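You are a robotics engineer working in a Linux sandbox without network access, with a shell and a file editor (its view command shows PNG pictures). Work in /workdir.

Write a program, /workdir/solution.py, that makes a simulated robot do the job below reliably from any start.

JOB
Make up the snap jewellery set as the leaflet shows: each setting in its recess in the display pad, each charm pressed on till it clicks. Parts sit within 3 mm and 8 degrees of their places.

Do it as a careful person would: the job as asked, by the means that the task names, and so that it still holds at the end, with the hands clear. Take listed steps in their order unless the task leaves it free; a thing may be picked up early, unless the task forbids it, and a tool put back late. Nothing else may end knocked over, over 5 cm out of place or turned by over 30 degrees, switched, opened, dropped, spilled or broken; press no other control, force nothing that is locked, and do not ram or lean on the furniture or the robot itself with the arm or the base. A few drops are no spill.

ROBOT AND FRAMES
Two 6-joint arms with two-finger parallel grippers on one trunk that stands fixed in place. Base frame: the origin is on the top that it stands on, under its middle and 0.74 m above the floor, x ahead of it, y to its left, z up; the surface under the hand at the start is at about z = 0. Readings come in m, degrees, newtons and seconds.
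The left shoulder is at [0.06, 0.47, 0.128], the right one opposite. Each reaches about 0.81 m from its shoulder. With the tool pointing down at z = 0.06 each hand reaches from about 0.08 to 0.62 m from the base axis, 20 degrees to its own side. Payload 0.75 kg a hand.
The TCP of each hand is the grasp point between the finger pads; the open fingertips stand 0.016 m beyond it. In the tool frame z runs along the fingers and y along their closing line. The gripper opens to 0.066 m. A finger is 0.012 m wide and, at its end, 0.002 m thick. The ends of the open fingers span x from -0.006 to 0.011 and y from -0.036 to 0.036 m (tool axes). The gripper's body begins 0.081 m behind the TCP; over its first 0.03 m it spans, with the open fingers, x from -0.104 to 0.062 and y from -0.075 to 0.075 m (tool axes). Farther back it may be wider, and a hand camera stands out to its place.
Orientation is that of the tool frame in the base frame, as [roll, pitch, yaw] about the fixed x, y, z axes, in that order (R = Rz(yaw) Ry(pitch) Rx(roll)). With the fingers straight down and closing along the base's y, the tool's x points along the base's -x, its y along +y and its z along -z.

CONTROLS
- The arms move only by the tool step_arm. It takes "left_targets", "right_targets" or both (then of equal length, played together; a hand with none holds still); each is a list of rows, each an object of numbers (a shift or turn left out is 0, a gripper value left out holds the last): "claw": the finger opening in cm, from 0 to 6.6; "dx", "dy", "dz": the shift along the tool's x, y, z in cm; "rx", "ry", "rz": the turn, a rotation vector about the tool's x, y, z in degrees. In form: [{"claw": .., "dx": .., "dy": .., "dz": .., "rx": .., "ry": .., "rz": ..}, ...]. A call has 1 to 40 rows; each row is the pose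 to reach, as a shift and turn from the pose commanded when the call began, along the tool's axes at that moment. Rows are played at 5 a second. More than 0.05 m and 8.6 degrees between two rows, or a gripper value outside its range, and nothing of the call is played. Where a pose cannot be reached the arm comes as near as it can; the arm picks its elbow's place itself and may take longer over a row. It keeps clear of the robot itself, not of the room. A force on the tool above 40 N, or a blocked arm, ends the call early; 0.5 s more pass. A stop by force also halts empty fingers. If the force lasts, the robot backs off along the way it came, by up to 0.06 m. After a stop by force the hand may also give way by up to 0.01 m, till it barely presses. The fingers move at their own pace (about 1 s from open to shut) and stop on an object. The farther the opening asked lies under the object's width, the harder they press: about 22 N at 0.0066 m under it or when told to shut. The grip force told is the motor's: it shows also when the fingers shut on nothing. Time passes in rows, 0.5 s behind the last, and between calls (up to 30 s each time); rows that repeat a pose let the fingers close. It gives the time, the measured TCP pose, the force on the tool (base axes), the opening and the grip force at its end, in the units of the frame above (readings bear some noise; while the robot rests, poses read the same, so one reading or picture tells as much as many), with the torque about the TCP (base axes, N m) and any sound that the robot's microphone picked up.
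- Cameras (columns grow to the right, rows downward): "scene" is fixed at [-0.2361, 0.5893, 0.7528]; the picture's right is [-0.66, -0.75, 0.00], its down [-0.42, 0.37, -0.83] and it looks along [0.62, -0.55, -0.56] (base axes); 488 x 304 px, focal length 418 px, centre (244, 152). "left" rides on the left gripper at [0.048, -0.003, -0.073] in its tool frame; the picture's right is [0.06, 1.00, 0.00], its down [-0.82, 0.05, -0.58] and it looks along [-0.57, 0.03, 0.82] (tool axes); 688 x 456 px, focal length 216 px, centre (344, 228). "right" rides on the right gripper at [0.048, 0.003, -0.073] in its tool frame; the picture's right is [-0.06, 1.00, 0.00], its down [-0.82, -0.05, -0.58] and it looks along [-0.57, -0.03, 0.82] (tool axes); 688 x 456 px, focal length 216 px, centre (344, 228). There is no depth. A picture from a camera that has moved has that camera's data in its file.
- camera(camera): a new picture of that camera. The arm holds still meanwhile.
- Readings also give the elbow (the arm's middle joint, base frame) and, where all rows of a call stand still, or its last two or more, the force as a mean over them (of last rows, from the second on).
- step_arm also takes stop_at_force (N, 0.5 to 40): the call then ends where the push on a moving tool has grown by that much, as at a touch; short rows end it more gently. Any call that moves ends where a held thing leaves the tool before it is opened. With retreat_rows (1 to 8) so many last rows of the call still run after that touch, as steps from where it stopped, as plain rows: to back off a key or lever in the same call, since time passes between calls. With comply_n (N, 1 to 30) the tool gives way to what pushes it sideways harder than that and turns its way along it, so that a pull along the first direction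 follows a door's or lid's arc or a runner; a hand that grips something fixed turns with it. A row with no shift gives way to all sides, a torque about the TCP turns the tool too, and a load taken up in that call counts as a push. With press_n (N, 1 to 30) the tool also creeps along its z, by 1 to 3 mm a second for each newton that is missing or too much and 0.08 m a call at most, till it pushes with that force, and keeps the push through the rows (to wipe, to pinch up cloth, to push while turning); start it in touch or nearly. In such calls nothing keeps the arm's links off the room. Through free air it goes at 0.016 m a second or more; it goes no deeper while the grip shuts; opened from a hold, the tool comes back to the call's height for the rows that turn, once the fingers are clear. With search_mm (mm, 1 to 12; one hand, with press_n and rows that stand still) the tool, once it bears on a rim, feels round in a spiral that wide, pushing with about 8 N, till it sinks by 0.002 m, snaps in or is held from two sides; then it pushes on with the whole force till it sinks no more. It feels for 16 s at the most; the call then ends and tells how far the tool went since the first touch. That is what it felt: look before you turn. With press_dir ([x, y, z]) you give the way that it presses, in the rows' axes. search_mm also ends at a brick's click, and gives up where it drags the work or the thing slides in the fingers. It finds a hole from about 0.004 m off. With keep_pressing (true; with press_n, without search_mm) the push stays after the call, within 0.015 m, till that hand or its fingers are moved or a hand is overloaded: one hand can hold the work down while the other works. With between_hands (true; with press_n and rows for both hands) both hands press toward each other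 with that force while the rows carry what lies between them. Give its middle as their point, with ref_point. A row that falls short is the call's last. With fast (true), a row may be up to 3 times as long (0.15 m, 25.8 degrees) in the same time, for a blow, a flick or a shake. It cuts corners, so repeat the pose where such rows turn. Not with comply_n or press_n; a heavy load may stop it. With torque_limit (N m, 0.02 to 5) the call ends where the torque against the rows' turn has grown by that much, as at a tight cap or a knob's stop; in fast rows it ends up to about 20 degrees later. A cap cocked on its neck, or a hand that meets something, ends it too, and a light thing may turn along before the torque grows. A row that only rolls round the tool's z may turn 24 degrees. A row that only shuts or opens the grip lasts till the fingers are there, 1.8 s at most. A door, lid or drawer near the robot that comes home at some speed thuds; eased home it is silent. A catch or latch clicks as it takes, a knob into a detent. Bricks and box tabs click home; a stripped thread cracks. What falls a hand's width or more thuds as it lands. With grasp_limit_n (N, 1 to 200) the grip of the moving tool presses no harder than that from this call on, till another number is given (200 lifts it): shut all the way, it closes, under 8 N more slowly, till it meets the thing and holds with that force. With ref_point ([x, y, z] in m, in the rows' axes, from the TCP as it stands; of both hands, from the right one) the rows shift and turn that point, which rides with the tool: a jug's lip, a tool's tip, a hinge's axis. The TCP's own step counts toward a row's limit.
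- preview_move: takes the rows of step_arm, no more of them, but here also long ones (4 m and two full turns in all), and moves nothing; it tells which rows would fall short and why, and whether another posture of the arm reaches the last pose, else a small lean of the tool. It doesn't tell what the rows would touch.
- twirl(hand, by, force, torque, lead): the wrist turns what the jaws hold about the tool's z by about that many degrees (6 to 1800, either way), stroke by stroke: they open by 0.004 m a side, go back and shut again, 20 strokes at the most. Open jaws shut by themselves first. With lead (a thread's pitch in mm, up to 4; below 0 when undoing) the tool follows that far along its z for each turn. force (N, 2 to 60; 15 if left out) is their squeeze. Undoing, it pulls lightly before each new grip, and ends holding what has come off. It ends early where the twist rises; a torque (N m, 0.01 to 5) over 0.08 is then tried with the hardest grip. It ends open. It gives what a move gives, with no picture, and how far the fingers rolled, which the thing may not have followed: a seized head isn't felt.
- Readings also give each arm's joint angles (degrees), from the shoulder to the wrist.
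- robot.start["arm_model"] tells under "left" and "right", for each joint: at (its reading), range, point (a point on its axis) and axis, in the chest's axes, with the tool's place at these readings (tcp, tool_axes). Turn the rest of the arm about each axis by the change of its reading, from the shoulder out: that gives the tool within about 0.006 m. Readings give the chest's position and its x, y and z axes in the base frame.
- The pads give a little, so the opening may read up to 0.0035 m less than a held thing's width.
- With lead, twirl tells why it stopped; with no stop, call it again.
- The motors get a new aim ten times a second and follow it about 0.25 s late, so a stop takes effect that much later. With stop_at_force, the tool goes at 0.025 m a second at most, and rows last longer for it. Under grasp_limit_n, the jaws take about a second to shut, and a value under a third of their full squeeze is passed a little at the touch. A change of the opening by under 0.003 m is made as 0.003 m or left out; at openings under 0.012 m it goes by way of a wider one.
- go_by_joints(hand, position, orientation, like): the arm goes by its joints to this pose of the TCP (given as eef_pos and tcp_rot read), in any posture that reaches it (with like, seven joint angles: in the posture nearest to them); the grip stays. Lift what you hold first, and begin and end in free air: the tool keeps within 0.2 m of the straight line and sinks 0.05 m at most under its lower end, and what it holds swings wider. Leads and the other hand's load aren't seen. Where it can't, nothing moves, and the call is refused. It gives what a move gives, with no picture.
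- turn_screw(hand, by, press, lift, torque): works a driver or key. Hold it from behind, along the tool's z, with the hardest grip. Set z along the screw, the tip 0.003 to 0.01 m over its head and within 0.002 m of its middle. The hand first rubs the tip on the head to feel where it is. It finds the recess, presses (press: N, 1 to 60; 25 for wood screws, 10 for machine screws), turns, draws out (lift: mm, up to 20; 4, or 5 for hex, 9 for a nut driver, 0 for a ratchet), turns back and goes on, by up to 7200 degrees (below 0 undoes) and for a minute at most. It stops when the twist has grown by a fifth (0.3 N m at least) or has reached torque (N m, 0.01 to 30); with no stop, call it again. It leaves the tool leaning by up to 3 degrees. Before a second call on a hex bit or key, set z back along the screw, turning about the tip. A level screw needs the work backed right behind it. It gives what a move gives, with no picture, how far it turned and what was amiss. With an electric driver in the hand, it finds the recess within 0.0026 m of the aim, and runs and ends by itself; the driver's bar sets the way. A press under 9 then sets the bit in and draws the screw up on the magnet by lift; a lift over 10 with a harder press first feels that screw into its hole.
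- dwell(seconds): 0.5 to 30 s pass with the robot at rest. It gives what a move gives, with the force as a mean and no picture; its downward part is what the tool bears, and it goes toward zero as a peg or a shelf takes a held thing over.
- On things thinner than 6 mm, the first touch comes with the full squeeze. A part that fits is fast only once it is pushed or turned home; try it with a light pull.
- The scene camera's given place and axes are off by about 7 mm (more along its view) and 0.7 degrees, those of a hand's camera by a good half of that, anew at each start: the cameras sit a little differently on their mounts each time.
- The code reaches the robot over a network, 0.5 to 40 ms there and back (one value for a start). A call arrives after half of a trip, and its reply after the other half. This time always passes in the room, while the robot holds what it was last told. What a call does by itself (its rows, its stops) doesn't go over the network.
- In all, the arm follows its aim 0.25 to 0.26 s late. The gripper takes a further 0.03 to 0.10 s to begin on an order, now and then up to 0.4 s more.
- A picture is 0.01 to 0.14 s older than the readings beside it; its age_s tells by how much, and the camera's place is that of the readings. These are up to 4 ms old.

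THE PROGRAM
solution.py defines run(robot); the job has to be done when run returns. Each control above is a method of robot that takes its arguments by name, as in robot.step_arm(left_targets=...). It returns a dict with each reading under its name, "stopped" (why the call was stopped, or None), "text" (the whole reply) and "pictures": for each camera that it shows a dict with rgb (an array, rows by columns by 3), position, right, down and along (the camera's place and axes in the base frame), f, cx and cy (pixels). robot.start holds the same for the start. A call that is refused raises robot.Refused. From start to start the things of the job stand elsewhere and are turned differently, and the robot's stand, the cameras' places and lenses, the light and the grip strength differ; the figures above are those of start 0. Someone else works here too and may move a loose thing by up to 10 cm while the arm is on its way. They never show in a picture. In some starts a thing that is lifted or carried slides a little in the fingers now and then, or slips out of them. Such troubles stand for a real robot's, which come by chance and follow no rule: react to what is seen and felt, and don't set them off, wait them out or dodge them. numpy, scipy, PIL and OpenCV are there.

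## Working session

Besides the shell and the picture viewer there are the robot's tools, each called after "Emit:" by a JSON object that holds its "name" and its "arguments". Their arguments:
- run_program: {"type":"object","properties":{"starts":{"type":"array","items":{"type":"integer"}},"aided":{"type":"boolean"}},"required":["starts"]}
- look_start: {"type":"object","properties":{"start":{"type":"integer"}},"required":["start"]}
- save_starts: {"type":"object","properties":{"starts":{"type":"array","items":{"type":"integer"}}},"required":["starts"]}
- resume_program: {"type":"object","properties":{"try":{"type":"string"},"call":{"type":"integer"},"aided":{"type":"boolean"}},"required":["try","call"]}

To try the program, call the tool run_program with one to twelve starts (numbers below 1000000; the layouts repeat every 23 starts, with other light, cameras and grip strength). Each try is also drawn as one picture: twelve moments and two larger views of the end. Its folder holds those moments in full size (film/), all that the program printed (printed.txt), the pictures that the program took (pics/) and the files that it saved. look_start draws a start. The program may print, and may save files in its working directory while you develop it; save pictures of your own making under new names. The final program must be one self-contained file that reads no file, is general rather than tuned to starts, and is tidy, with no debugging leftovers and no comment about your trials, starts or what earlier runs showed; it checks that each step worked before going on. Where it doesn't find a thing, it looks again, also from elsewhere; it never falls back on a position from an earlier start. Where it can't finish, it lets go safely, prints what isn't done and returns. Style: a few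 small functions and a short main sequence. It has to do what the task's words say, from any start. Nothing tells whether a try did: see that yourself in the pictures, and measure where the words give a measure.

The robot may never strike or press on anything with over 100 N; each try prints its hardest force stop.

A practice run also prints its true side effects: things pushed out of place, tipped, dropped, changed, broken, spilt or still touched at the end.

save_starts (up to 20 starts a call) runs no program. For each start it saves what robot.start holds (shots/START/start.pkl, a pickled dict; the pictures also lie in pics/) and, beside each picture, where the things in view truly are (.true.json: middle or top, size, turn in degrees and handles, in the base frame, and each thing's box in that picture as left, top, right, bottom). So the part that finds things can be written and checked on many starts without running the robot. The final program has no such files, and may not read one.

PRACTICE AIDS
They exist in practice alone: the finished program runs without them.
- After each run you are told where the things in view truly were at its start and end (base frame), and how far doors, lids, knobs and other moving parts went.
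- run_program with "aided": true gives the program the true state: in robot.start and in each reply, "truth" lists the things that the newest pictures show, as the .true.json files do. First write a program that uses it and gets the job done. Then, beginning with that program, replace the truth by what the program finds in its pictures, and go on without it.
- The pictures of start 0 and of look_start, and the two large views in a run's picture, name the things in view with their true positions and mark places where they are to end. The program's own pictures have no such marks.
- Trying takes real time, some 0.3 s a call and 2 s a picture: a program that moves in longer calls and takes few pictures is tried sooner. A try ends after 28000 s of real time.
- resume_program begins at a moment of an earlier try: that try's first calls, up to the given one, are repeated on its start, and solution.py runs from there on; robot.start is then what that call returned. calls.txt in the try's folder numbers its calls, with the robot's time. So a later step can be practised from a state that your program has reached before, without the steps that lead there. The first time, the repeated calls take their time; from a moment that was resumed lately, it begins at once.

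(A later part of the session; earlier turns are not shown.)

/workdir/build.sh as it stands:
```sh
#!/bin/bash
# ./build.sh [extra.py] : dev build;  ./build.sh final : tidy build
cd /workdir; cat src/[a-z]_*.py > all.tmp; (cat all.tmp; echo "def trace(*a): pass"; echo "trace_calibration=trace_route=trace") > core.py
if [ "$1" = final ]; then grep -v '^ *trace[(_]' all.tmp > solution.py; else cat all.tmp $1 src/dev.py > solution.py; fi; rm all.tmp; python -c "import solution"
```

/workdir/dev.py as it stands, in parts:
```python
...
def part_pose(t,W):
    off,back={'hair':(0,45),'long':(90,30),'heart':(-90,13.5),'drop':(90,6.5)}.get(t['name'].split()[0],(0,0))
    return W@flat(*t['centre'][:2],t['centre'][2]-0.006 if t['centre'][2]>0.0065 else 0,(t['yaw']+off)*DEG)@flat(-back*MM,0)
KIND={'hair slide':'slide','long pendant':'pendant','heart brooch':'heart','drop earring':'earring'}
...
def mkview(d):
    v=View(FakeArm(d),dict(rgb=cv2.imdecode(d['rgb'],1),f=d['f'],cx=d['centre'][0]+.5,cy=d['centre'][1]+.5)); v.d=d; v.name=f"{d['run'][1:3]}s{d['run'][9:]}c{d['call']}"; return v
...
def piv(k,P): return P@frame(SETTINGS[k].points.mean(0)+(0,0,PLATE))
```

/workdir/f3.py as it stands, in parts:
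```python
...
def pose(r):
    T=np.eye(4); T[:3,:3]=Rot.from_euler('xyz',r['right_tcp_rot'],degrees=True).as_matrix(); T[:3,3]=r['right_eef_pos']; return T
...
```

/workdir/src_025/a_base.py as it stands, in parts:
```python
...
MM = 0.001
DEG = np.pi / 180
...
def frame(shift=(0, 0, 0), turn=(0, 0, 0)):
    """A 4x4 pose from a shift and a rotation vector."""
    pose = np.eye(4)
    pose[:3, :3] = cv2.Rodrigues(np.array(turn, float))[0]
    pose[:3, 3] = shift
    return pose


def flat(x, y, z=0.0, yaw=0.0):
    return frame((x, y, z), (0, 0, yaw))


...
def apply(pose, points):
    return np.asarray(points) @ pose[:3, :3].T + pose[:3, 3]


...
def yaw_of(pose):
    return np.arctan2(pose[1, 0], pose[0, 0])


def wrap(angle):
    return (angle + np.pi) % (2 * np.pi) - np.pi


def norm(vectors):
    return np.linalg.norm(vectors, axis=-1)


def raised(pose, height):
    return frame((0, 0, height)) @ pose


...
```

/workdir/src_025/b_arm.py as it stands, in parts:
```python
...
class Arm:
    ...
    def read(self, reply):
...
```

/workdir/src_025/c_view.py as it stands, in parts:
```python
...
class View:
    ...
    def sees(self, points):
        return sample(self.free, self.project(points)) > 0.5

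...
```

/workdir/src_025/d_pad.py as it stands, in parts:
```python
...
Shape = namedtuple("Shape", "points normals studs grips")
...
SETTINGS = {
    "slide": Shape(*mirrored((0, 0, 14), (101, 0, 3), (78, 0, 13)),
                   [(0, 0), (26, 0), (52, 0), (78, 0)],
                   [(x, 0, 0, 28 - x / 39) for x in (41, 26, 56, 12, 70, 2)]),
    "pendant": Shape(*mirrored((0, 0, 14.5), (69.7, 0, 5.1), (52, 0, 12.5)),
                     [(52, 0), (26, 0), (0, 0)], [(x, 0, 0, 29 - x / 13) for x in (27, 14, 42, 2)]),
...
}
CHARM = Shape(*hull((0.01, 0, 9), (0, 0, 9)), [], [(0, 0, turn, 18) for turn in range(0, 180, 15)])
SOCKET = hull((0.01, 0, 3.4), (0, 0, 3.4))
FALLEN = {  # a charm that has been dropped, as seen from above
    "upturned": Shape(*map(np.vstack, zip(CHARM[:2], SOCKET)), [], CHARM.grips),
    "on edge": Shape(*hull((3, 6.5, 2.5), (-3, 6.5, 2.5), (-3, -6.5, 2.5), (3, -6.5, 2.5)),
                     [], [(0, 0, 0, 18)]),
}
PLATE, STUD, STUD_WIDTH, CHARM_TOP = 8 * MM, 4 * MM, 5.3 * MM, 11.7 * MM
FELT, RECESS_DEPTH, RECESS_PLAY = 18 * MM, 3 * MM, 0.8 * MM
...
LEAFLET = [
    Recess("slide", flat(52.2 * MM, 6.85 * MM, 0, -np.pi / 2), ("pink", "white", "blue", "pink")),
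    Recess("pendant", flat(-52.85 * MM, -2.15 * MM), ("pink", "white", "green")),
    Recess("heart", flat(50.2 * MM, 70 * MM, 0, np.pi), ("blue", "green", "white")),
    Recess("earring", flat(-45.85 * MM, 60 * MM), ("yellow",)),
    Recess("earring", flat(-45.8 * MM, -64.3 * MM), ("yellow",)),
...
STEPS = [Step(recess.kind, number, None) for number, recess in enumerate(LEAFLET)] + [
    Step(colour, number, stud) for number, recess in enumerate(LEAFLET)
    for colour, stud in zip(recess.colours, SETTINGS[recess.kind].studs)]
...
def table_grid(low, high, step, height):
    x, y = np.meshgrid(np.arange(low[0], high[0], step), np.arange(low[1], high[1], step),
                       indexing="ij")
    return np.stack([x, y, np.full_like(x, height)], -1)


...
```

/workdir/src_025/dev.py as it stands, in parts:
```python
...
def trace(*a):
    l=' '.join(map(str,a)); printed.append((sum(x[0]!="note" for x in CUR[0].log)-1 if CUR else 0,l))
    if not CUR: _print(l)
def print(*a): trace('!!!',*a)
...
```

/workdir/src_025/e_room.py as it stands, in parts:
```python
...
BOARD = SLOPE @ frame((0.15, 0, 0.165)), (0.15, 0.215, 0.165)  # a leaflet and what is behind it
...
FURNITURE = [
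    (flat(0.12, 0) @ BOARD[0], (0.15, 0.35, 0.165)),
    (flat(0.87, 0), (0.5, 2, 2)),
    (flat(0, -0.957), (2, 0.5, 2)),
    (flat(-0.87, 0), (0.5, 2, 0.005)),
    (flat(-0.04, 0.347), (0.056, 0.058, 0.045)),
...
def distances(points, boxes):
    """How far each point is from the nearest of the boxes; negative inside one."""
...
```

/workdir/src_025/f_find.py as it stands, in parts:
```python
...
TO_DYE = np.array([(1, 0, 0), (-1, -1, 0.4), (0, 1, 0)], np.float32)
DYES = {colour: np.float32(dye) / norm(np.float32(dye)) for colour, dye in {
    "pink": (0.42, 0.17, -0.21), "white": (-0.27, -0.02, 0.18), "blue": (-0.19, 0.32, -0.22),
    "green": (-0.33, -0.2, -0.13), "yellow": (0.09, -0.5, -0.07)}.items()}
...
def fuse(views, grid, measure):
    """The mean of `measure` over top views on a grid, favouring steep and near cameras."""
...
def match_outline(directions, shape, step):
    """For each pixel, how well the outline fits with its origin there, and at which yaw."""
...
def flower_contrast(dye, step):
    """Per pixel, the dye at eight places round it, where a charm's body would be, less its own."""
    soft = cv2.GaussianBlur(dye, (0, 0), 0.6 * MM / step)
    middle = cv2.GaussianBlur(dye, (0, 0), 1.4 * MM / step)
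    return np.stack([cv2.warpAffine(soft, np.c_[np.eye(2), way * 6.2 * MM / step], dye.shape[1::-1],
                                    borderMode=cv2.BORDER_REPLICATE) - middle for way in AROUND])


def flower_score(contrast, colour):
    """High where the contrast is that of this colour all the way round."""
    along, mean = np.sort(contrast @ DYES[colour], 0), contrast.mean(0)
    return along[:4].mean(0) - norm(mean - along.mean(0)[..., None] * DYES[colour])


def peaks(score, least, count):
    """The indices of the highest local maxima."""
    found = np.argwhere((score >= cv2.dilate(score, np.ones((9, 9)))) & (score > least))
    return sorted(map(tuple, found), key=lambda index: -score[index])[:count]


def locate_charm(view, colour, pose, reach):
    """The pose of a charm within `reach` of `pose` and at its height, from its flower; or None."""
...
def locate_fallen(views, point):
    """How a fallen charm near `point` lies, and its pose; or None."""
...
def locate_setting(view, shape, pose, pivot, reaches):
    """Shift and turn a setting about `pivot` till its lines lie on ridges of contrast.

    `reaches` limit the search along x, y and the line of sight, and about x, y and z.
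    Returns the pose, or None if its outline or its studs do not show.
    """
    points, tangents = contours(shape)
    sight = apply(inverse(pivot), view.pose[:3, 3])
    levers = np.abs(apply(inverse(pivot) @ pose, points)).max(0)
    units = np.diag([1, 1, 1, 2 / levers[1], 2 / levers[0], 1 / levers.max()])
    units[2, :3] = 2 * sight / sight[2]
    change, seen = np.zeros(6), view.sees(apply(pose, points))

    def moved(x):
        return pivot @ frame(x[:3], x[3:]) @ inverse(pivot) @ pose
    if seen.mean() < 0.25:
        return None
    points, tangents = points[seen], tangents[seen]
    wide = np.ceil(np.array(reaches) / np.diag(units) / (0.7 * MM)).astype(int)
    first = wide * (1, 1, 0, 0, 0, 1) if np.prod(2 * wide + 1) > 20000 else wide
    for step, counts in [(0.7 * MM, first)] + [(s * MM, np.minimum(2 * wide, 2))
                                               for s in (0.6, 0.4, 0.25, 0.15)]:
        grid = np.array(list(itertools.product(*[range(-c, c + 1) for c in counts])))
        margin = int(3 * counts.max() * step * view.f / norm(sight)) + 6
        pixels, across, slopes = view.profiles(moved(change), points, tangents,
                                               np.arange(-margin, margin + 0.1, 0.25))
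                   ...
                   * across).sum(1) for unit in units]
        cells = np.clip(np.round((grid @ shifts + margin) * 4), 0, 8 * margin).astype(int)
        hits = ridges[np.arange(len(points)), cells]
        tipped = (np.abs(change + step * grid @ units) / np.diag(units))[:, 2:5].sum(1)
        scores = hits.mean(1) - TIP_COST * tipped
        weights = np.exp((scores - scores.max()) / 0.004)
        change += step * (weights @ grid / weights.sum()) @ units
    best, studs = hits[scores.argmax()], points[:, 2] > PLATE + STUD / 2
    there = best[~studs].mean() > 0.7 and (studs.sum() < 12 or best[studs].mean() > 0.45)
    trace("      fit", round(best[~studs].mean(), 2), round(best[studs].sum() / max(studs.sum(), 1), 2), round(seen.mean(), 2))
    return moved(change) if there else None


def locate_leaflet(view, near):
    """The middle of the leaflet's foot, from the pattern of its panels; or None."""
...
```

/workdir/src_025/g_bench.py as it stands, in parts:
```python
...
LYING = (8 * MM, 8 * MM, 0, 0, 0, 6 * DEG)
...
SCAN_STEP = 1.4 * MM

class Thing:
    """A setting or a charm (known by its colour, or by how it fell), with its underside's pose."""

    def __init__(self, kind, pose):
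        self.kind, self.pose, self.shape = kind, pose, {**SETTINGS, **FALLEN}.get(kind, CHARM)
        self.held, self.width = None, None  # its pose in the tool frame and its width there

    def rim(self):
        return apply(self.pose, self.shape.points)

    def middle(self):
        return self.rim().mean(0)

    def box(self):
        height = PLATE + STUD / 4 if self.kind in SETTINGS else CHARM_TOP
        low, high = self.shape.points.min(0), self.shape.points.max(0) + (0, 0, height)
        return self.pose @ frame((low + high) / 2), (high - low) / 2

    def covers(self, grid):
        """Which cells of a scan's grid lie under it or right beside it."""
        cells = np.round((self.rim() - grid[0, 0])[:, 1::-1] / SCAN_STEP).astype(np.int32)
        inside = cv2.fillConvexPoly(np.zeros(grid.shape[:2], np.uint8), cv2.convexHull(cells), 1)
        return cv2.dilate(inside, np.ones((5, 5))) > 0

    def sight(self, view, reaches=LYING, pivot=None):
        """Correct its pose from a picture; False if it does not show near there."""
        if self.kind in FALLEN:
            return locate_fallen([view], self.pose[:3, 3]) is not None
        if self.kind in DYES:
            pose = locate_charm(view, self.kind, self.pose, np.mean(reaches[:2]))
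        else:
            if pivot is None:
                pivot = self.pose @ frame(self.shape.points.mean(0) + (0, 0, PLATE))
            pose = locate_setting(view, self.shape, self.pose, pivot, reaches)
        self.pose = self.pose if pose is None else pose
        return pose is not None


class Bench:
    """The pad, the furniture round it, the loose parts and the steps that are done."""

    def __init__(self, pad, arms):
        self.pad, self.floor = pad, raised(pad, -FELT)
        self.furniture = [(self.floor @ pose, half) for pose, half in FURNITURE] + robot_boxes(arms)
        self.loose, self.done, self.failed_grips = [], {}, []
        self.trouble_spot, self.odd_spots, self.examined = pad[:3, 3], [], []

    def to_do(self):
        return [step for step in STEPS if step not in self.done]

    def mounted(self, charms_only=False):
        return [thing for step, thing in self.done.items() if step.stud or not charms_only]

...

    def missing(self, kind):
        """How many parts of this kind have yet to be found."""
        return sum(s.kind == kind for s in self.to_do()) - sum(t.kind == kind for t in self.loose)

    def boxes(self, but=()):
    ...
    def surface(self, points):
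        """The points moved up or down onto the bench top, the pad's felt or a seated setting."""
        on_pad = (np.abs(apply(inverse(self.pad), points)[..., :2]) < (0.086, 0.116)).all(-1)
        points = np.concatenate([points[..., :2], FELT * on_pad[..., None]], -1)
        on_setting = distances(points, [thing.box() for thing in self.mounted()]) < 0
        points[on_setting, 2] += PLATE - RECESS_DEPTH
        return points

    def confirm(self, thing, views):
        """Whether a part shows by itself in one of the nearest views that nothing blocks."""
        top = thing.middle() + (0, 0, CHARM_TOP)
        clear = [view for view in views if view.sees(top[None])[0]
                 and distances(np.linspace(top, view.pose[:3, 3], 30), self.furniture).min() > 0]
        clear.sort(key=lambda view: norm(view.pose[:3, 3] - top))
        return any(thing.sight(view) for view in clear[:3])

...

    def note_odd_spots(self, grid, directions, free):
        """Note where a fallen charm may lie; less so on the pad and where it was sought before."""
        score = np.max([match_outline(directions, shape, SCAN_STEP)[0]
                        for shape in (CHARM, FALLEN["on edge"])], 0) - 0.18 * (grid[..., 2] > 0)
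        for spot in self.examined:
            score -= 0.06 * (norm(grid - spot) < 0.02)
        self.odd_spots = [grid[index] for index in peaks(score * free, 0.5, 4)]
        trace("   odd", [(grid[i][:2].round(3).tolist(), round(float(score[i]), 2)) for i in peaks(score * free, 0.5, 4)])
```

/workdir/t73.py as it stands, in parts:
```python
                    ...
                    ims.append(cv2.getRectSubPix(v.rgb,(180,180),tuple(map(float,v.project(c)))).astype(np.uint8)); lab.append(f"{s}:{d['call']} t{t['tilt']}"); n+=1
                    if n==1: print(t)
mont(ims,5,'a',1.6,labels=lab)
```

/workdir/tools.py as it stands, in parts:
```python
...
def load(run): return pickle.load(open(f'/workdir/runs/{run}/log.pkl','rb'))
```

```bash
cd /workdir && ./build.sh && cat > t75.py <<'E'
from dev import *
import sys,glob,re
LOG=[]
core.trace=lambda *a: LOG.append(a)
def groups(D):
    g=[]
    for d in D:
        if d['tag'] in('survey','look_round'):
            if g and (g[-1]['tag']!=d['tag'] or d['call']-g[-1]['call']>4 or len(g)>=14): yield g; g=[]
            g.append(d)
    if g: yield g
def bench_for(g,truth):
    b=Bench.__new__(Bench); pad=g[0]['pad']; b.pad,b.floor=pad,raised(pad,-FELT)
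    b.furniture=[(b.floor@p,h) for p,h in FURNITURE]; b.loose,b.done,b.failed_grips=[],{},[]; b.odd_spots,b.examined=[],[]
    for t in truth:
        k=KIND.get(t['name']); P=part_pose(t,g[0]['W'])
        if k and 0.02<t['centre'][2]<0.0225:
            for n,r in enumerate(LEAFLET):
                if r.kind==k and norm((pad@r.place-P)[:2,3])<0.006: b.done[STEPS[n]]=Thing(k,pad@raised(r.place,-RECESS_DEPTH))
    return b
def truth_of(g):
    T={}
    for d in g:
        for t in d['truth']: T[(t['name'],tuple(np.round(t['centre'],2)))]=t
    return list(T.values())
def label(kind,P,T,W):
    c=apply(P,(SETTINGS[kind].points.min(0)+SETTINGS[kind].points.max(0))/2)
    for t in T:
        if KIND.get(t['name'])==kind and norm((apply(W,t['centre'])-c)[:2])<0.007:
            if t['tilt']>100: return 'down'
            if abs(wrap(yaw_of(part_pose(t,W))-yaw_of(P)))<0.3: return 'up' if t['tilt']<8 else 'tilt'
    return 'false'
if __name__=='__main__':
  R=[]
  for f in sorted(glob.glob('all/*.pkl')):
    D=pickle.load(open(f,'rb')); n=0
    for g in groups(D):
        T=truth_of(g); b=bench_for(g,T); n+=1
        if len(b.done)==5 or n>7: continue
        V=[mkview(d) for d in g]
        if g[0]['tag']=='survey': low,high=b.floor[:2,3]-0.4,b.floor[:2,3]+(0.3,0.4)
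        else:
            c=np.mean([apply(v.tcp,(0.03,0,0.17)) for v in V],0)[:2]; low,high=c-0.13,c+0.13
        grid=b.surface(table_grid(low-0.05,high+0.05,SCAN_STEP,0))
        free=(distances(grid+(0,0,5*MM),b.furniture+[t.box() for t in b.mounted()])>2*MM)&(grid[...,2]<=FELT)
        directions=fuse(V,grid+(0,0,PLATE),edge_directions)
        for kind in filter(b.missing,SETTINGS):
            score,yaw=match_outline(directions*free[...,None],SETTINGS[kind],SCAN_STEP)
            for i in peaks(score*free,0.56,5):
                P=flat(*grid[i],yaw[i]); th=Thing(kind,P); top=th.middle()+(0,0,CHARM_TOP)
                clear=sorted([v for v in V if v.sees(top[None])[0]],key=lambda v:norm(v.pose[:3,3]-top))[:3]
                fits=[]
                for v in clear:
                    LOG.clear(); locate_setting(v,th.shape,P,piv(kind,P),LYING); fits.append(LOG[0][1:] if LOG else None)
                R.append(dict(f=f,calls=[v.d['call'] for v in clear],tag=g[0]['tag'],kind=kind,P=P,score=float(score[i]),label=label(kind,P,T,g[0]['W']),fits=fits))
    pickle.dump(R,open('cand.pkl','wb'))
E
time timeout 575 python t75.py; python - <<'E'
from tools import *
R=pickle.load(open('cand.pkl','rb')); print(len(R),R[-1]['f'])
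for k in ('slide','pendant','heart','earring'):
    for l in ('up','tilt','down','false'):
        r=[x for x in R if x['kind']==k and x['label']==l]
        if r: print(k,l,len(r),np.percentile([x['score'] for x in r],[0,5,25,50,90,100]).round(2),'confirmed',sum(any(f and f[0]>.7 and f[1]>.45 for f in x['fits']) for x in r))
E
```

```text
718 all/025_start21.pkl
slide up 13 [0.72 0.73 0.83 0.86 0.93 0.95] confirmed 13
slide tilt 1 [0.84 0.84 0.84 0.84 0.84 0.84] confirmed 1
slide down 9 [0.74 0.74 0.85 0.87 0.91 0.91] confirmed 0
slide false 143 [0.56 0.58 0.6  0.63 0.73 0.85] confirmed 107
pendant up 34 [0.8  0.82 0.87 0.88 0.93 0.96] confirmed 34
pendant down 3 [0.68 0.68 0.68 0.69 0.8  0.82] confirmed 3
pendant false 151 [0.57 0.61 0.67 0.72 0.79 0.95] confirmed 80
heart up 30 [0.59 0.63 0.72 0.77 0.9  0.91] confirmed 30
heart false 131 [0.56 0.57 0.61 0.68 0.76 0.92] confirmed 58
earring up 56 [0.57 0.7  0.8  0.86 0.91 0.96] confirmed 56
earring false 147 [0.57 0.6  0.64 0.67 0.84 0.95] confirmed 59
real	9m35.023s
user	12m29.230s
sys	0m7.377s
```

```bash
cd /workdir && cat > t76.py <<'E'
from t75 import *
R=pickle.load(open('cand.pkl','rb'))
# keep those that a greedy pass over all kinds would reach
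keep=[]
import itertools
G={}
for r in R: G.setdefault((r['f'],r['tag'],max(r['calls'],default=0)//60),[]).append(r)
for g in G.values():
    for r in g:
        c=Thing(r['kind'],r['P'])
        if r['label']=='false' and any(o['score']>r['score'] and distances(c.rim()+(0,0,.004),[Thing(o['kind'],o['P']).box()]).min()<-0.002 for o in g): continue
        keep.append(r)
for k in SETTINGS:
    r=sorted([x for x in keep if x['kind']==k and x['label']=='false'],key=lambda x:-x['score'])
    print(k,len(r))
    for x in r[:9]: print('  ',x['f'][4:-4],x['calls'][:1],round(x['score'],2),x['P'][:3,3].round(3),round(yaw_of(x['P'])/DEG),[f and (float(f[0]),round(float(f[1]),2)) for f in x['fits']])
print('low true')
for x in sorted([x for x in keep if x['label']!='false'],key=lambda x:x['score'])[:14]: print('  ',x['kind'],x['label'],x['f'][4:-4],x['tag'],round(x['score'],2),[f and (float(f[0]),round(float(f[1]),2)) for f in x['fits']])
pickle.dump(keep,open('keep.pkl','wb'))
E
python t76.py | sed 's/  */ /g;s/0\././g'
```

```text
slide 22
 025_start21 [155] .76 [ .427 -.189 .018] -90 [(1.309999942779541, .24), (1.4700000286102295, .17), (1.5199999809265137, .16)]
 022_start16 [29] .75 [ .445 -.17 .018] -90 [(1.4500000476837158, .14), (2.200000047683716, .29), (1.5, .16)]
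 022_start33 [29] .75 [ .438 -.184 .018] -92 [(1.4299999475479126, .14), (2.0999999046325684, .19), (1.5299999713897705, .13)]
 022_start20 [29] .74 [ .444 -.191 .018] -92 [(1.3200000524520874, .2), (1.2999999523162842, .22), (1.7000000476837158, .25)]
 025_start14 [144] .74 [ .446 -.189 .018] -88 [(1.3300000429153442, .26), (1.5199999809265137, .15), (1.5099999904632568, .13)]
 022_start21 [51] .73 [ .42 -.182 .018] -86 [(1.2899999618530273, .09), (1.559999942779541, .18), (1.6299999952316284, .3)]
 022_start19 [31] .73 [ .426 -.189 .018] -90 [(1.4700000286102295, .13), (2.180000066757202, .27), (1.6100000143051147, .16)]
 022_start26 [29] .72 [ .427 -.189 .018] -94 [(1.3200000524520874, .11), (1.809999942779541, .23), (1.3200000524520874, .1)]
 022_start21 [29] .72 [ .427 -.19 .018] -92 [(1.2300000190734863, .1), (1.600000023841858, .23), (1.2699999809265137, .14)]
pendant 33
 025_start17 [126] .95 [ .328 -.184 .018] 0 [(1.6699999570846558, .13), (1.7400000095367432, .15)]
 025_start17 [105] .94 [ .328 -.18 .018] 0 [(1.2899999618530273, .23), (1.5199999809265137, .13)]
 025_start12 [226] .92 [ .33 -.184 .018] 0 [(1.7100000381469727, .18), (1.909999966621399, .14)]
 022_start21 [130] .9 [ .323 -.195 .018] 0 [(1.25, .24), (1.4299999475479126, .12)]
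 025_start17 [257] .86 [ .326 -.179 .018] 2 [(1.25, .28), (1.3799999952316284, .13)]
 025_start17 [154] .84 [ .324 -.181 .018] 0 [(1.3600000143051147, .12), (1.5099999904632568, .1), (1.8899999856948853, .14)]
 025_start14 [156] .82 [ .341 -.199 .018] 0 [(1.309999942779541, .12), (1.4500000476837158, .13), (1.2699999809265137, .11)]
 022_start21 [41] .82 [ .316 -.195 .018] 0 [(1.3600000143051147, .28), (1.149999976158142, .12), (1.5099999904632568, .25)]
 022_start21 [57] .81 [ .319 -.192 .018] 0 [(1.440000057220459, .21), (1.3799999952316284, .18), (1.5800000429153442, .16)]
heart 33
 025_start12 [228] .92 [ .431 -.114 .018] 178 [(1.7899999618530273, .12), (2.140000104904175, .37)]
 025_start17 [107] .92 [ .427 -.11 .018] -178 [(1.5499999523162842, .12), (1.7000000476837158, .26), (1.690000057220459, .15)]
 025_start21 [145] .91 [ .42 -.117 .018] -178 [(1.4199999570846558, .2), (1.2000000476837158, .18)]
 022_start21 [132] .9 [ .424 -.126 .018] 178 [(1.409999966621399, .13), (1.5299999713897705, .26), (1.559999942779541, .14)]
 025_start21 [259] .86 [ .42 -.121 .018] 178 [(1.440000057220459, .23), (1.3200000524520874, .19)]
 025_start12 [75] .85 [ .429 -.109 .018] 178 [(1.4700000286102295, .14), (1.5399999618530273, .16), (1.4700000286102295, .19)]
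 022_start21 [55] .84 [ .421 -.12 .018] 178 [(1.440000057220459, .14), (1.4700000286102295, .31), (1.659999966621399, .28)]
 025_start17 [255] .82 [ .425 -.108 .018] 178 [(1.4600000381469727, .38), (1.6100000143051147, .25), (1.5199999809265137, .39)]
 025_start21 [167] .76 [ .42 -.125 .018] 178 [(1.5399999618530273, .2), (1.7000000476837158, .27), (1.340000033378601, .69)]
earring 66
 025_start17 [126] .95 [ .335 -.124 .018] 0 [(1.690000057220459, .15)]
 025_start21 [145] .95 [ .326 -.127 .018] 0 [(1.25, .19)]
 025_start12 [226] .94 [ .337 -.126 .018] 0 [(1.8899999856948853, .1), (2.0899999141693115, .18)]
 022_start17 [211] .93 [ .321 -.115 .018] 0 [(1.399999976158142, .12)]
 025_start21 [102] .92 [ .325 -.125 .018] 0 [(1.2599999904632568, .14)]
 025_start17 [105] .92 [ .335 -.12 .018] -6 [(1.4199999570846558, .11), (1.649999976158142, .14)]
 022_start17 [145] .92 [ .33 -.122 .018] 0 [(1.1799999475479126, .26), (1.4500000476837158, .1)]
 022_start21 [130] .91 [ .33 -.136 .018] 0 [(1.350000023841858, .1), (1.5499999523162842, .16)]
 025_start17 [126] .9 [ .336 -.244 .018] 0 [(1.3899999856948853, .12), (1.5800000429153442, .12)]
low true
 earring up 022_start21 look_round .57 [(1.1699999570846558, .97)]
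 heart up 025_start21 look_round .59 [(.9300000071525574, .58), (1.159999966621399, .81), (.9800000190734863, .49)]
 earring up 025_start17 look_round .62 [(1.190000057220459, 1.04)]
 heart up 025_start12 look_round .62 [(1.3600000143051147, 1.08), (1.3799999952316284, .86), (1.399999976158142, .88)]
 heart up 025_start21 look_round .63 [(.9800000190734863, .79), (1.0, .61), (.9700000286102295, .74)]
 heart up 025_start21 look_round .63 [(.8899999856948853, .61), (1.409999966621399, .9), (.9700000286102295, .58)]
 heart up 022_start18 survey .65 [(1.1799999475479126, 1.07), (1.4500000476837158, 1.03), (1.75, 1.15)]
 earring up 025_start14 survey .68 [(1.340000033378601, .73), (1.1699999570846558, .76), (1.190000057220459, 1.03)]
 pendant down 025_start21 look_round .68 [(.8999999761581421, .35), (.9399999976158142, .35), (.8799999952316284, .61)]
 pendant down 025_start21 look_round .69 [(.9599999785423279, .35), (1.0399999618530273, .36), (.8299999833106995, .63)]
 heart up 022_start20 survey .7 [(1.25, .77), (1.3300000429153442, .93), (1.3600000143051147, .87)]
 earring up 022_start20 survey .71 [(1.2899999618530273, .81), (1.159999966621399, 1.04), (1.350000023841858, .75)]
 heart up 022_start21 survey .71 [(1.3200000524520874, .84), (1.3200000524520874, .76), (1.090000033378601, .67)]
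 heart up 025_start14 survey .72 [(1.5, .59), (1.0199999809265137, .84), (.9800000190734863, .76)]
```

```bash
cd /workdir && cat > t77.py <<'E'
from t75 import *
keep=pickle.load(open('keep.pkl','rb'))
pads={f:pickle.load(open(f,'rb'))[0]['pad'] for f in {x['f'] for x in keep}}
def own(x): return any(r.kind==x['kind'] and norm((pads[x['f']]@r.place-x['P'])[:2,3])<0.025 and abs(wrap(yaw_of(r.place)-yaw_of(x['P'])))<0.3 for r in LEAFLET)
def show(x): print(x['kind'],x['label'],x['f'][6:-4].replace('_start','s'),x['calls'][:1],'%.2f'%x['score'],(x['P'][:3,3]*1000).round().astype(int),round(yaw_of(x['P'])/DEG),' '.join('%.2f/%.2f'%f[:2] if f else '-' for f in x['fits']))
for on in (0,1):
    r=sorted([x for x in keep if x['label']=='false' and not own(x) and (x['P'][2,3]>0)==on],key=lambda x:-x['score']); print('on pad' if on else 'bench',len(r))
    for x in r[:10]: show(x)
print('down')
for x in keep:
    if x['label']=='down': show(x)
print('studs up',np.percentile([max(f[1] for f in x['fits'] if f) for x in keep if x['label']=='up'],[0,2,5,10,25,50]).round(2))
print('recess',np.percentile([max(f[1] for f in x['fits'] if f) for x in keep if x['label']=='false' and own(x) and any(x['fits'])],[50,90,95,100]).round(2))
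E
python t77.py | sed 's/  */ /g;s/0\././g'
```

```text
bench 16
earring false 2s20 [214] .70 [ 223 -182 0] -67 .78/.96
earring false 5s17 [162] .69 [ 199 -543 0] -73 .70/.57
pendant false 2s21 [45] .69 [ 91 -561 0] -173 .94/.29
earring false 2s17 [59] .68 [399 10 0] 73 .84/.81 .81/.91
earring false 2s19 [25] .67 [ 334 -586 0] -62 .76/1.10 .73/1.38
earring false 2s33 [43] .66 [ 123 -267 0] -174 .82/.77
earring false 5s21 [102] .66 [364 64 0] -28 1.00/.72 .93/.61 .96/.82
heart false 2s21 [55] .65 [400 -4 0] -137 1.02/.90 1.10/.76 .90/.63
earring false 5s21 [175] .64 [ 165 -554 0] -152 .64/.76
slide false 5s17 [142] .64 [ 465 -300 0] 133 .86/1.01 1.19/.85 .88/.93
on pad 9
pendant false 5s17 [142] .76 [ 409 -239 18] -48 1.34/1.41 1.13/1.31 .96/.38
pendant false 5s17 [128] .76 [ 430 -174 18] -85 1.13/.12 1.23/.32
pendant false 5s17 [170] .71 [ 430 -173 18] -85 1.12/.14 1.20/.35 1.16/.19
earring false 5s14 [68] .60 [ 438 -135 18] 169 .80/.19
pendant false 5s14 [132] .60 [ 472 -301 18] 87 .94/.21 .94/.41
heart false 5s12 [207] .60 [324 -97 18] 130 .93/.21 1.16/.27
earring false 2s17 [63] .59 [427 -94 18] -163 .90/.16
earring false 5s14 [132] .57 [ 448 -270 18] -90 1.00/.11 1.02/.08
heart false 2s21 [130] .56 [ 317 -107 18] 134 .75/.19 .83/.25
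down
slide down 5s12 [73] .91 [343 20 0] 1 1.61/.20 1.75/.37 1.73/.22
slide down 5s12 [158] .90 [343 20 0] 1 1.59/.20 1.84/.26 1.65/.20
slide down 5s12 [158] .74 [430 20 0] 179 1.37/.21 1.48/.27 1.31/.21
slide down 5s14 [68] .85 [495 44 0] -120 1.33/.24 1.24/.22 1.39/.32
slide down 5s14 [68] .74 [449 -29 0] 57 1.21/.22 1.13/.22 1.23/.35
slide down 5s14 [80] .89 [495 43 0] -122 1.37/.20 1.53/.23 1.55/.24
slide down 5s14 [110] .87 [496 46 0] -122 1.46/.23 1.58/.24 1.06/.22
slide down 5s14 [146] .91 [495 43 0] -122 1.36/.17 1.53/.25 1.52/.28
slide down 5s14 [174] .86 [495 43 0] -122 1.38/.17 1.45/.24 1.58/.25
pendant down 5s21 [259] .82 [229 8 0] 37 1.12/.33 1.21/.32 .90/.67
pendant down 5s21 [259] .69 [273 37 0] -148 .96/.35 1.04/.36 .83/.63
pendant down 5s21 [259] .68 [276 47 0] -137 .90/.35 .94/.35 .88/.61
studs up [.79 .84 .9 .93 1.04 1.1 ]
recess [.24 .38 .42 .71]
```

```bash
cd /workdir && python - <<'E'
import re
def sub(f,a,b,n=1):
    s=open(f).read(); assert s.count(a)>=1,(f,a); open(f,'w').write(s.replace(a,b) if n==0 else s.replace(a,b,n))
sub('src/d_pad.py','''CHARM = Shape(''','''UPTURNED = {"upturned " + kind: shape._replace(studs=[]) for kind, shape in SETTINGS.items()}
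CHARM = Shape(''')
sub('src/f_find.py','''    Returns the pose, or None if its outline or its studs do not show.
''','''    Returns the pose and how clearly the outline and the studs show (NaN if they are hidden).
''')
sub('src/f_find.py','''    if seen.mean() < 0.25:
        return None
''','''    if seen.mean() < 0.25:
        return pose, 0, np.nan
''')
sub('src/f_find.py','''    there = best[~studs].mean() > 0.7 and (studs.sum() < 12 or best[studs].mean() > 0.45)
''','')
sub('src/f_find.py','''    return moved(change) if there else None
''','''    return moved(change), best[~studs].mean(), best[studs].mean() if studs.sum() >= 12 else np.nan
''')
s=open('src/g_bench.py').read()
a=s.index('class Thing:'); b=s.index('class Bench:')
s=s[:a]+'''class Thing:
    """A setting or a charm (known by its colour, or by how it fell), with its underside's pose."""

    def __init__(self, kind, pose):
        self.kind, self.pose = kind, pose
        self.shape = {**SETTINGS, **UPTURNED, **FALLEN}.get(kind, CHARM)
        self.held, self.width = None, None  # its pose in the tool frame and its width there

    def rim(self):
        return apply(self.pose, self.shape.points)

    def middle(self):
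        return self.rim().mean(0)

    def box(self):
        height = PLATE + STUD / 4 if self.kind in SETTINGS else CHARM_TOP
        low, high = self.shape.points.min(0), self.shape.points.max(0) + (0, 0, height)
        return self.pose @ frame((low + high) / 2), (high - low) / 2

    def covers(self, grid, margin):
        """Which cells of a scan's grid lie under it, or within `margin` cells of it."""
        cells = np.round((self.rim() - grid[0, 0])[:, 1::-1] / SCAN_STEP).astype(np.int32)
        inside = cv2.fillConvexPoly(np.zeros(grid.shape[:2], np.uint8), cv2.convexHull(cells), 1)
        return cv2.dilate(inside, np.ones((2 * margin + 1,) * 2)) > 0

    def fit(self, view, reaches=LYING, pivot=None):
        if pivot is None:
            pivot = self.pose @ frame(self.shape.points.mean(0) + (0, 0, PLATE))
        return locate_setting(view, self.shape, self.pose, pivot, reaches)

    def sight(self, view, reaches=LYING, pivot=None):
        """Correct its pose from a picture; False if it does not show near there."""
        if self.kind in FALLEN:
            return locate_fallen([view], self.pose[:3, 3]) is not None
        if self.kind in DYES:
            pose = locate_charm(view, self.kind, self.pose, np.mean(reaches[:2]))
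        else:
            pose, outline, studs = self.fit(view, reaches, pivot)
            pose = None if outline < 0.7 or studs < 0.45 else pose
        self.pose = self.pose if pose is None else pose
        return pose is not None


'''+s[b:]
a=s.index('    def confirm(self'); b=s.index('    def note_odd_spots')
s=s[:a]+'''    def confirm(self, guess, views, may_be_upturned):
        """The part as it shows in the nearest views that nothing blocks, or None."""
        top = guess.middle() + (0, 0, CHARM_TOP)
        clear = [view for view in views if view.sees(top[None])[0]
                 and distances(np.linspace(top, view.pose[:3, 3], 30), self.furniture).min() > 0]
        clear = sorted(clear, key=lambda view: norm(view.pose[:3, 3] - top))[:3]
        if guess.kind in DYES or not clear:
            return guess if any(map(guess.sight, clear)) else None
        pose, outline, studs = max(map(guess.fit, clear), key=lambda fit: fit[1])
        if outline > 0.95 and studs > 0.6:
            return Thing(guess.kind, pose)
        if outline > 1.05 and studs < 0.45 and may_be_upturned:
            return Thing("upturned " + guess.kind, pose)
        return None

    def guesses(self, grid, free, directions, dye):
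        """Where missing parts seem to lie: score, kind, cell and yaw."""
        bare = free & (grid[..., 2] <= FELT)
        for kind in filter(self.missing, SETTINGS):
            score, yaw = match_outline(directions * bare[..., None], SETTINGS[kind], SCAN_STEP)
            yield from ((score[cell], kind, cell, yaw[cell]) for cell in peaks(score * bare, 0.6, 30))
        # Against the felt a setting's tip can pass for a flower, so there it must be round too.
        roundness = cv2.dilate(match_outline(directions, CHARM, SCAN_STEP)[0], np.ones((3, 3)))
        plausible = free & ((roundness > 0.6) | (grid[..., 2] == 0))
        contrast = flower_contrast(dye, SCAN_STEP)
        for kind in filter(self.missing, DYES):
            score = flower_score(contrast, kind) * plausible
            yield from ((score[cell], kind, cell, 0) for cell in peaks(score, 0.12, 20))

    def scan(self, views, low, high):
        """Find anew the loose parts between two corners, and spots that may be missing charms."""
        grid = self.surface(table_grid(low - 0.05, high + 0.05, SCAN_STEP, 0))
        self.loose = [thing for thing in self.loose if (thing.middle()[:2] < low).any()
                      or (thing.middle()[:2] > high).any()]
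        known = self.furniture + [thing.box() for thing in self.loose + self.mounted()]
        free = distances(grid + (0, 0, 5 * MM), known) > 2 * MM
        directions = fuse(views, grid + (0, 0, PLATE), edge_directions)
        dye = fuse(views, grid + (0, 0, CHARM_TOP), lambda tone: tone @ TO_DYE)
        # An empty recess has a setting's outline and no studs either, but it is blue.
        recess = (grid[..., 2] > 0) & (cv2.blur(dye[..., 1] - dye[..., 0], (9, 9)) > 0)
        for score, kind, cell, yaw in sorted(self.guesses(grid, free, directions, dye), reverse=True):
            thing = Thing(kind, flat(*grid[cell], yaw))
            if self.missing(kind) and free[cell] and free[thing.covers(grid, 0)].mean() > 0.6:
                thing = self.confirm(thing, views, score > 0.72 and not recess[cell])
                if thing:
                    self.loose.append(thing)
                    free &= ~thing.covers(grid, 2)
                    trace("   found", thing.kind, thing.pose[:3, 3].round(3), round(float(score), 2))
        self.odd_spots = []
        if any(map(self.missing, DYES)):
            self.note_odd_spots(grid, directions * free[..., None], free)

'''+s[b:]
sub_='''        return sum(s.kind == kind for s in self.to_do()) - sum(t.kind == kind for t in self.loose)
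'''
assert sub_ in s
s=s.replace(sub_,'''        return sum(step.kind == kind for step in self.to_do()) - len(self.parts(kind))
''').replace('''    def missing(self, kind):''','''    def parts(self, kind):
        """The loose parts of this kind, whichever way up."""
        return [thing for thing in self.loose if thing.kind in (kind, "upturned " + kind)]

    def missing(self, kind):''')
open('src/g_bench.py','w').write(s)
E
./build.sh; cat > t78.py <<'E'
from t75 import *
# replay scans with the new code; list wrong and missed settings
for f in sys.argv[1:]:
    D=pickle.load(open(f'all/{f}.pkl','rb')); n=0; o=''
    for g in groups(D):
        T=truth_of(g); b=bench_for(g,T); n+=1
        if len(b.done)==5 and n>1 or n>6: continue
        V=[mkview(d) for d in g]
        if g[0]['tag']=='survey': low,high=b.floor[:2,3]-0.4,b.floor[:2,3]+(0.3,0.4)
        else:
            c=np.mean([apply(v.tcp,(0.03,0,0.17)) for v in V],0)[:2]; low,high=c-0.13,c+0.13
        b.note_odd_spots=lambda *a:0
        LOG.clear(); t0=time.time(); b.scan(V,low,high); W=g[0]['W']
        o+=f" [{g[0]['call']}{g[0]['tag'][0]} {time.time()-t0:.0f}s]"
        sc={(a[1],tuple(a[2])):a[3] for a in LOG if a[0]=='   found'}
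        for th in b.loose:
            k=th.kind.split()[-1]; s=sc[(th.kind,tuple(th.pose[:3,3].round(3)))]
            if k in SETTINGS:
                l=label(k,th.pose,T,W)
                if l!='up' or k!=th.kind: o+=f" {th.kind}={l}({s})"+(f"@{th.pose[:3,3].round(3)}" if l=='false' else '')
            elif not any(k in t['name'] and norm((apply(W,t['centre'])-th.pose[:3,3])[:2])<0.007 for t in T): o+=f" FALSE {k}({s})"
        for t in T:
            c=apply(W,t['centre'])
            if (t['name'] in KIND or 'charm' in t['name']) and c[2]<0.02 and (c[:2]>low).all() and (c[:2]<high).all() and not any(norm((th.box()[0][:3,3]-c)[:2])<0.009 for th in b.loose): o+=f" MISS {t['name'][:5]}"
    print(f[1:3]+'s'+f[9:],o,flush=True)
E
timeout 570 python t78.py 025_start3 025_start12 025_start14 025_start9 025_start21 025_start17 025_start4
```

```text
25s3  [23s 14s] MISS white [68l 6s] MISS pink  [164l 3s] upturned pendant=down(0.88) [183l 3s] pendant=false(0.6)@[ 0.351 -0.063  0.   ] [193l 2s] upturned pendant=down(0.91) MISS blue  [207l 1s] MISS long 
25s12  [25s 14s] MISS drop  MISS white [71l 5s] upturned slide=down(0.91) [124l 4s] [148s 15s] upturned slide=down(0.9) MISS white [187l 4s] MISS green [207l 4s] MISS green
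25s14  [23s 18s] pendant=false(0.89)@[0.388 0.038 0.   ] MISS hair  MISS heart MISS drop  MISS green [66l 3s] upturned slide=down(0.85) FALSE yellow(0.32) [72s 14s] upturned slide=down(0.89) FALSE yellow(0.28) MISS white MISS green MISS yello [100s 17s] upturned slide=down(0.87) FALSE yellow(0.26) MISS heart MISS yello MISS green [132l 2s] MISS green [138s 16s] upturned slide=down(0.91) FALSE yellow(0.26) MISS green MISS yello MISS white
25s9  [23s 15s] MISS drop  [66l 4s] FALSE yellow(0.52) [117l 3s] upturned pendant=down(0.9) MISS white [129l 3s] upturned pendant=down(0.92) [143s 13s] upturned pendant=down(0.88) MISS drop  [171s 11s] upturned pendant=down(0.9) MISS drop 
25s21  [23s 15s] upturned earring=up(0.87) MISS hair  MISS drop  MISS white [100l 3s] FALSE yellow(0.42) FALSE yellow(0.35) [124l 3s] slide=tilt(0.84) MISS white [143l 4s] [149s 17s] MISS drop  MISS white [177s 15s] MISS drop  MISS white
25s17  [23s 14s] upturned earring=up(0.86) MISS hair  MISS white MISS pink  [68l 3s] FALSE pink(0.18) [105l 4s] FALSE blue(0.17) [126l 4s] FALSE blue(0.16) MISS white [136s 15s] MISS white MISS pink  [164s 15s] MISS drop  MISS white MISS green MISS pink 
25s4  [23s 15s] earring=false(0.89)@[ 0.178 -0.375  0.   ] pendant=false(0.88)@[ 0.222 -0.01   0.   ] upturned earring=false(0.86)@[ 0.049 -0.168  0.   ] heart=false(0.81)@[0.289 0.049 0.   ] FALSE pink(0.48) FALSE yellow(0.41) FALSE green(0.38) FALSE white(0.35) FALSE blue(0.35) FALSE pink(0.34) FALSE green(0.28) FALSE white(0.24) FALSE white(0.24) MISS hair  MISS long  MISS heart MISS drop  MISS drop  MISS pink  MISS white MISS blue  MISS pink  MISS green MISS white MISS pink  MISS blue  MISS green MISS white MISS yello [70l 2s] upturned earring=false(0.94)@[ 0.223 -0.104  0.018] upturned heart=false(0.86)@[ 0.316 -0.095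  0.018] pendant=false(0.79)@[ 0.221 -0.011  0.   ] MISS hair  MISS heart [115l 4s] upturned earring=false(0.81)@[ 0.213 -0.1    0.018] heart=false(0.78)@[0.29  0.048 0.   ] slide=false(0.67)@[ 0.312 -0.153  0.018] FALSE pink(0.5) FALSE yellow(0.14) FALSE yellow(0.13) MISS long  MISS heart MISS pink  [132l 4s] upturned earring=false(0.9)@[ 0.217 -0.102  0.018] upturned pendant=false(0.83)@[ 0.224 -0.051  0.018] upturned heart=false(0.8)@[ 0.309 -0.087  0.018] earring=false(0.68)@[0.288 0.063 0.   ] FALSE pink(0.37) FALSE blue(0.22) MISS long  MISS heart MISS pink  [153l 3s] upturned earring=false(0.91)@[ 0.217 -0.102  0.018] upturned pendant=false(0.8)@[ 0.224 -0.051  0.018] upturned heart=false(0.8)@[ 0.309 -0.092  0.018] earring=false(0.67)@[0.287 0.063 0.   ] FALSE pink(0.37) FALSE blue(0.2) MISS long  MISS heart MISS pink  [159s 13s] slide=false(0.93)@[ 0.314 -0.157  0.018] upturned earring=false(0.89)@[ 0.177 -0.375  0.   ] earring=false(0.84)@[ 0.048 -0.169  0.   ] heart=false(0.81)@[0.289 0.049 0.   ] pendant=false(0.79)@[ 0.223 -0.053  0.018] FALSE pink(0.48) FALSE blue(0.38) FALSE yellow(0.38) FALSE green(0.37) FALSE pink(0.36) FALSE white(0.34) FALSE green(0.31) FALSE white(0.29) FALSE white(0.26) MISS long  MISS heart MISS drop  MISS drop  MISS pink  MISS white MISS blue  MISS pink  MISS green MISS white MISS pink  MISS blue  MISS green MISS white MISS yello
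```

```bash
cd /workdir && cat > t79.py <<'E'
from t75 import *
keep=pickle.load(open('keep.pkl','rb'))
def ms(x): return np.mean([f[1] for f in x['fits'] if f and f[1]>0] or [np.nan])
def mo(x): return np.mean([f[0] for f in x['fits'] if f] or [np.nan])
for k in SETTINGS:
    up=[x for x in keep if x['label']=='up' and x['kind']==k]
    print(k,'studs',np.sort([ms(x) for x in up])[:6].round(2),'outline',np.sort([mo(x) for x in up])[:6].round(2),'min',np.sort([min(f[1] for f in x['fits'] if f) for x in up])[:6].round(2))
print('down',np.sort([ms(x) for x in keep if x['label']=='down']).round(2))
r=[x for x in keep if x['label']=='false' and x['P'][2,3]>0 and x['score']>.72 and ms(x)>0]; print('recess',np.sort([ms(x) for x in r])[-8:].round(2))
r=[x for x in keep if x['label']=='false' and x['P'][2,3]==0 and x['score']>.6 and ms(x)>0.55]; print('false bench outline',np.sort([mo(x) for x in r]).round(2))
import json
print([t for t in json.load(open('shots/4/pics/000_scene.true.json'))['things'] if t['name'] in('display pad','jewellery leaflet')])
E
python t79.py
```

```text
slide studs [1.26 1.26 1.26 1.28 1.28 1.3 ] outline [1.18 1.24 1.26 1.27 1.27 1.39] min [1.15 1.16 1.16 1.17 1.19 1.19]
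pendant studs [0.82 0.87 0.92 0.94 0.97 0.97] outline [1.22 1.23 1.23 1.23 1.23 1.24] min [0.73 0.74 0.76 0.78 0.79 0.81]
heart studs [0.63 0.7  0.71 0.73 0.76 0.77] outline [0.98 1.02 1.09 1.17 1.24 1.25] min [0.49 0.51 0.58 0.59 0.61 0.61]
earring studs [0.59 0.62 0.63 0.64 0.71 0.75] outline [1.13 1.15 1.15 1.17 1.17 1.19] min [0.   0.12 0.23 0.4  0.4  0.41]
down [0.22 0.22 0.22 0.23 0.23 0.23 0.26 0.26 0.26 0.44 0.44 0.45]
recess [0.26 0.27 0.29 0.29 0.3  0.34 0.39 1.03]
false bench outline [0.64 0.68 0.69 0.7  0.74 0.78 0.82 0.82 0.94 0.96 0.98 1.01 1.01]
[]
```

```bash
cd /workdir && python - <<'E'
def sub(f,a,b):
    s=open(f).read(); assert s.count(a)==1,(f,a); open(f,'w').write(s.replace(a,b))
sub('src/g_bench.py','''        if guess.kind in DYES or not clear:
            return guess if any(map(guess.sight, clear)) else None
        pose, outline, studs = max(map(guess.fit, clear), key=lambda fit: fit[1])
        if outline > 0.95 and studs > 0.6:
            return Thing(guess.kind, pose)
        if outline > 1.05 and studs < 0.45 and may_be_upturned:
            return Thing("upturned " + guess.kind, pose)
        return None
''','''        if guess.kind in DYES:
            return guess if any(map(guess.sight, clear)) else None
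        fits = [fit for fit in map(guess.fit, clear) if not np.isnan(fit[2])]
        if fits:
            outline, studs = np.mean([fit[1:] for fit in fits], 0)
            pose = max(fits, key=lambda fit: fit[1])[0]
            trace("      confirm", guess.kind, round(outline, 2), round(studs, 2))
            if outline > 0.95 and (studs > 0.5 or may_be_upturned):
                return Thing(guess.kind if studs > 0.5 else "upturned " + guess.kind, pose)
        return None
''')
sub('t75.py','''    for t in truth:
        k=KIND''','''    for t in truth:
        if t['name']=='jewellery leaflet': b.sight_leaflet=None
    b.furniture[0]=b.floor@flat(0.2,0)@BOARD[0],BOARD[1]
    for t in truth:
        k=KIND''')
sub('t78.py','''        b.note_odd''','''        if n==1:
            for v in V[:8]:
                foot=locate_leaflet(v,b.floor@flat(0.16,0))
                if foot is not None: break
        if foot is not None: b.furniture[0]=foot@BOARD[0],BOARD[1]
        b.note_odd''')
sub('t78.py','''o+=f" FALSE {k}({s})"''','''o+=f" FALSE {k}({s})@{th.pose[:3,3].round(3)}"''')
E
./build.sh; timeout 570 python t78.py 025_start3 025_start12 025_start14 025_start9 025_start21 025_start17 | sed 's/  */ /g;s/0\././g'
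```

```text
25s3 [23s 15s] [68l 7s] earring=false(.61)@[ .327 -.141 .018] MISS pink [164l 3s] upturned pendant=down(.88) [183l 3s] pendant=false(.6)@[ .351 -.063 . ] [193l 2s] upturned pendant=down(.91) MISS blue [207l 1s] MISS long 
25s12 [25s 16s] [71l 4s] upturned slide=down(.91) [124l 3s] [148s 17s] upturned slide=down(.9) [187l 4s] MISS green [207l 6s] MISS green
25s14 [23s 12s] pendant=false(.89)@[.388 .038 . ] earring=false(.8)@[.506 .095 . ] [66l 3s] upturned slide=down(.85) earring=false(.85)@[.505 .095 . ] [72s 17s] upturned slide=down(.89) earring=false(.83)@[.505 .096 . ] MISS white [100s 14s] upturned slide=down(.87) [132l 2s] [138s 14s] upturned slide=down(.91) earring=false(.82)@[.506 .094 . ] MISS white
25s9 [23s 17s] [66l 4s] [117l 4s] upturned pendant=down(.9) MISS white [129l 3s] upturned pendant=down(.92) [143s 13s] upturned pendant=down(.88) [171s 14s] upturned pendant=down(.9)
25s21 [23s 20s] [100l 3s] FALSE yellow(.42)@[.369 .065 . ] FALSE yellow(.35)@[.394 .062 . ] [124l 4s] slide=tilt(.84) MISS white [143l 4s] [149s 15s] [177s 17s]
25s17 [23s 16s] [68l 3s] FALSE pink(.18)@[ .492 -.185 . ] [105l 4s] FALSE blue(.17)@[ .404 -.008 . ] [126l 4s] FALSE blue(.16)@[ .361 -.382 . ] [136s 14s] MISS white [164s 15s] MISS green
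```

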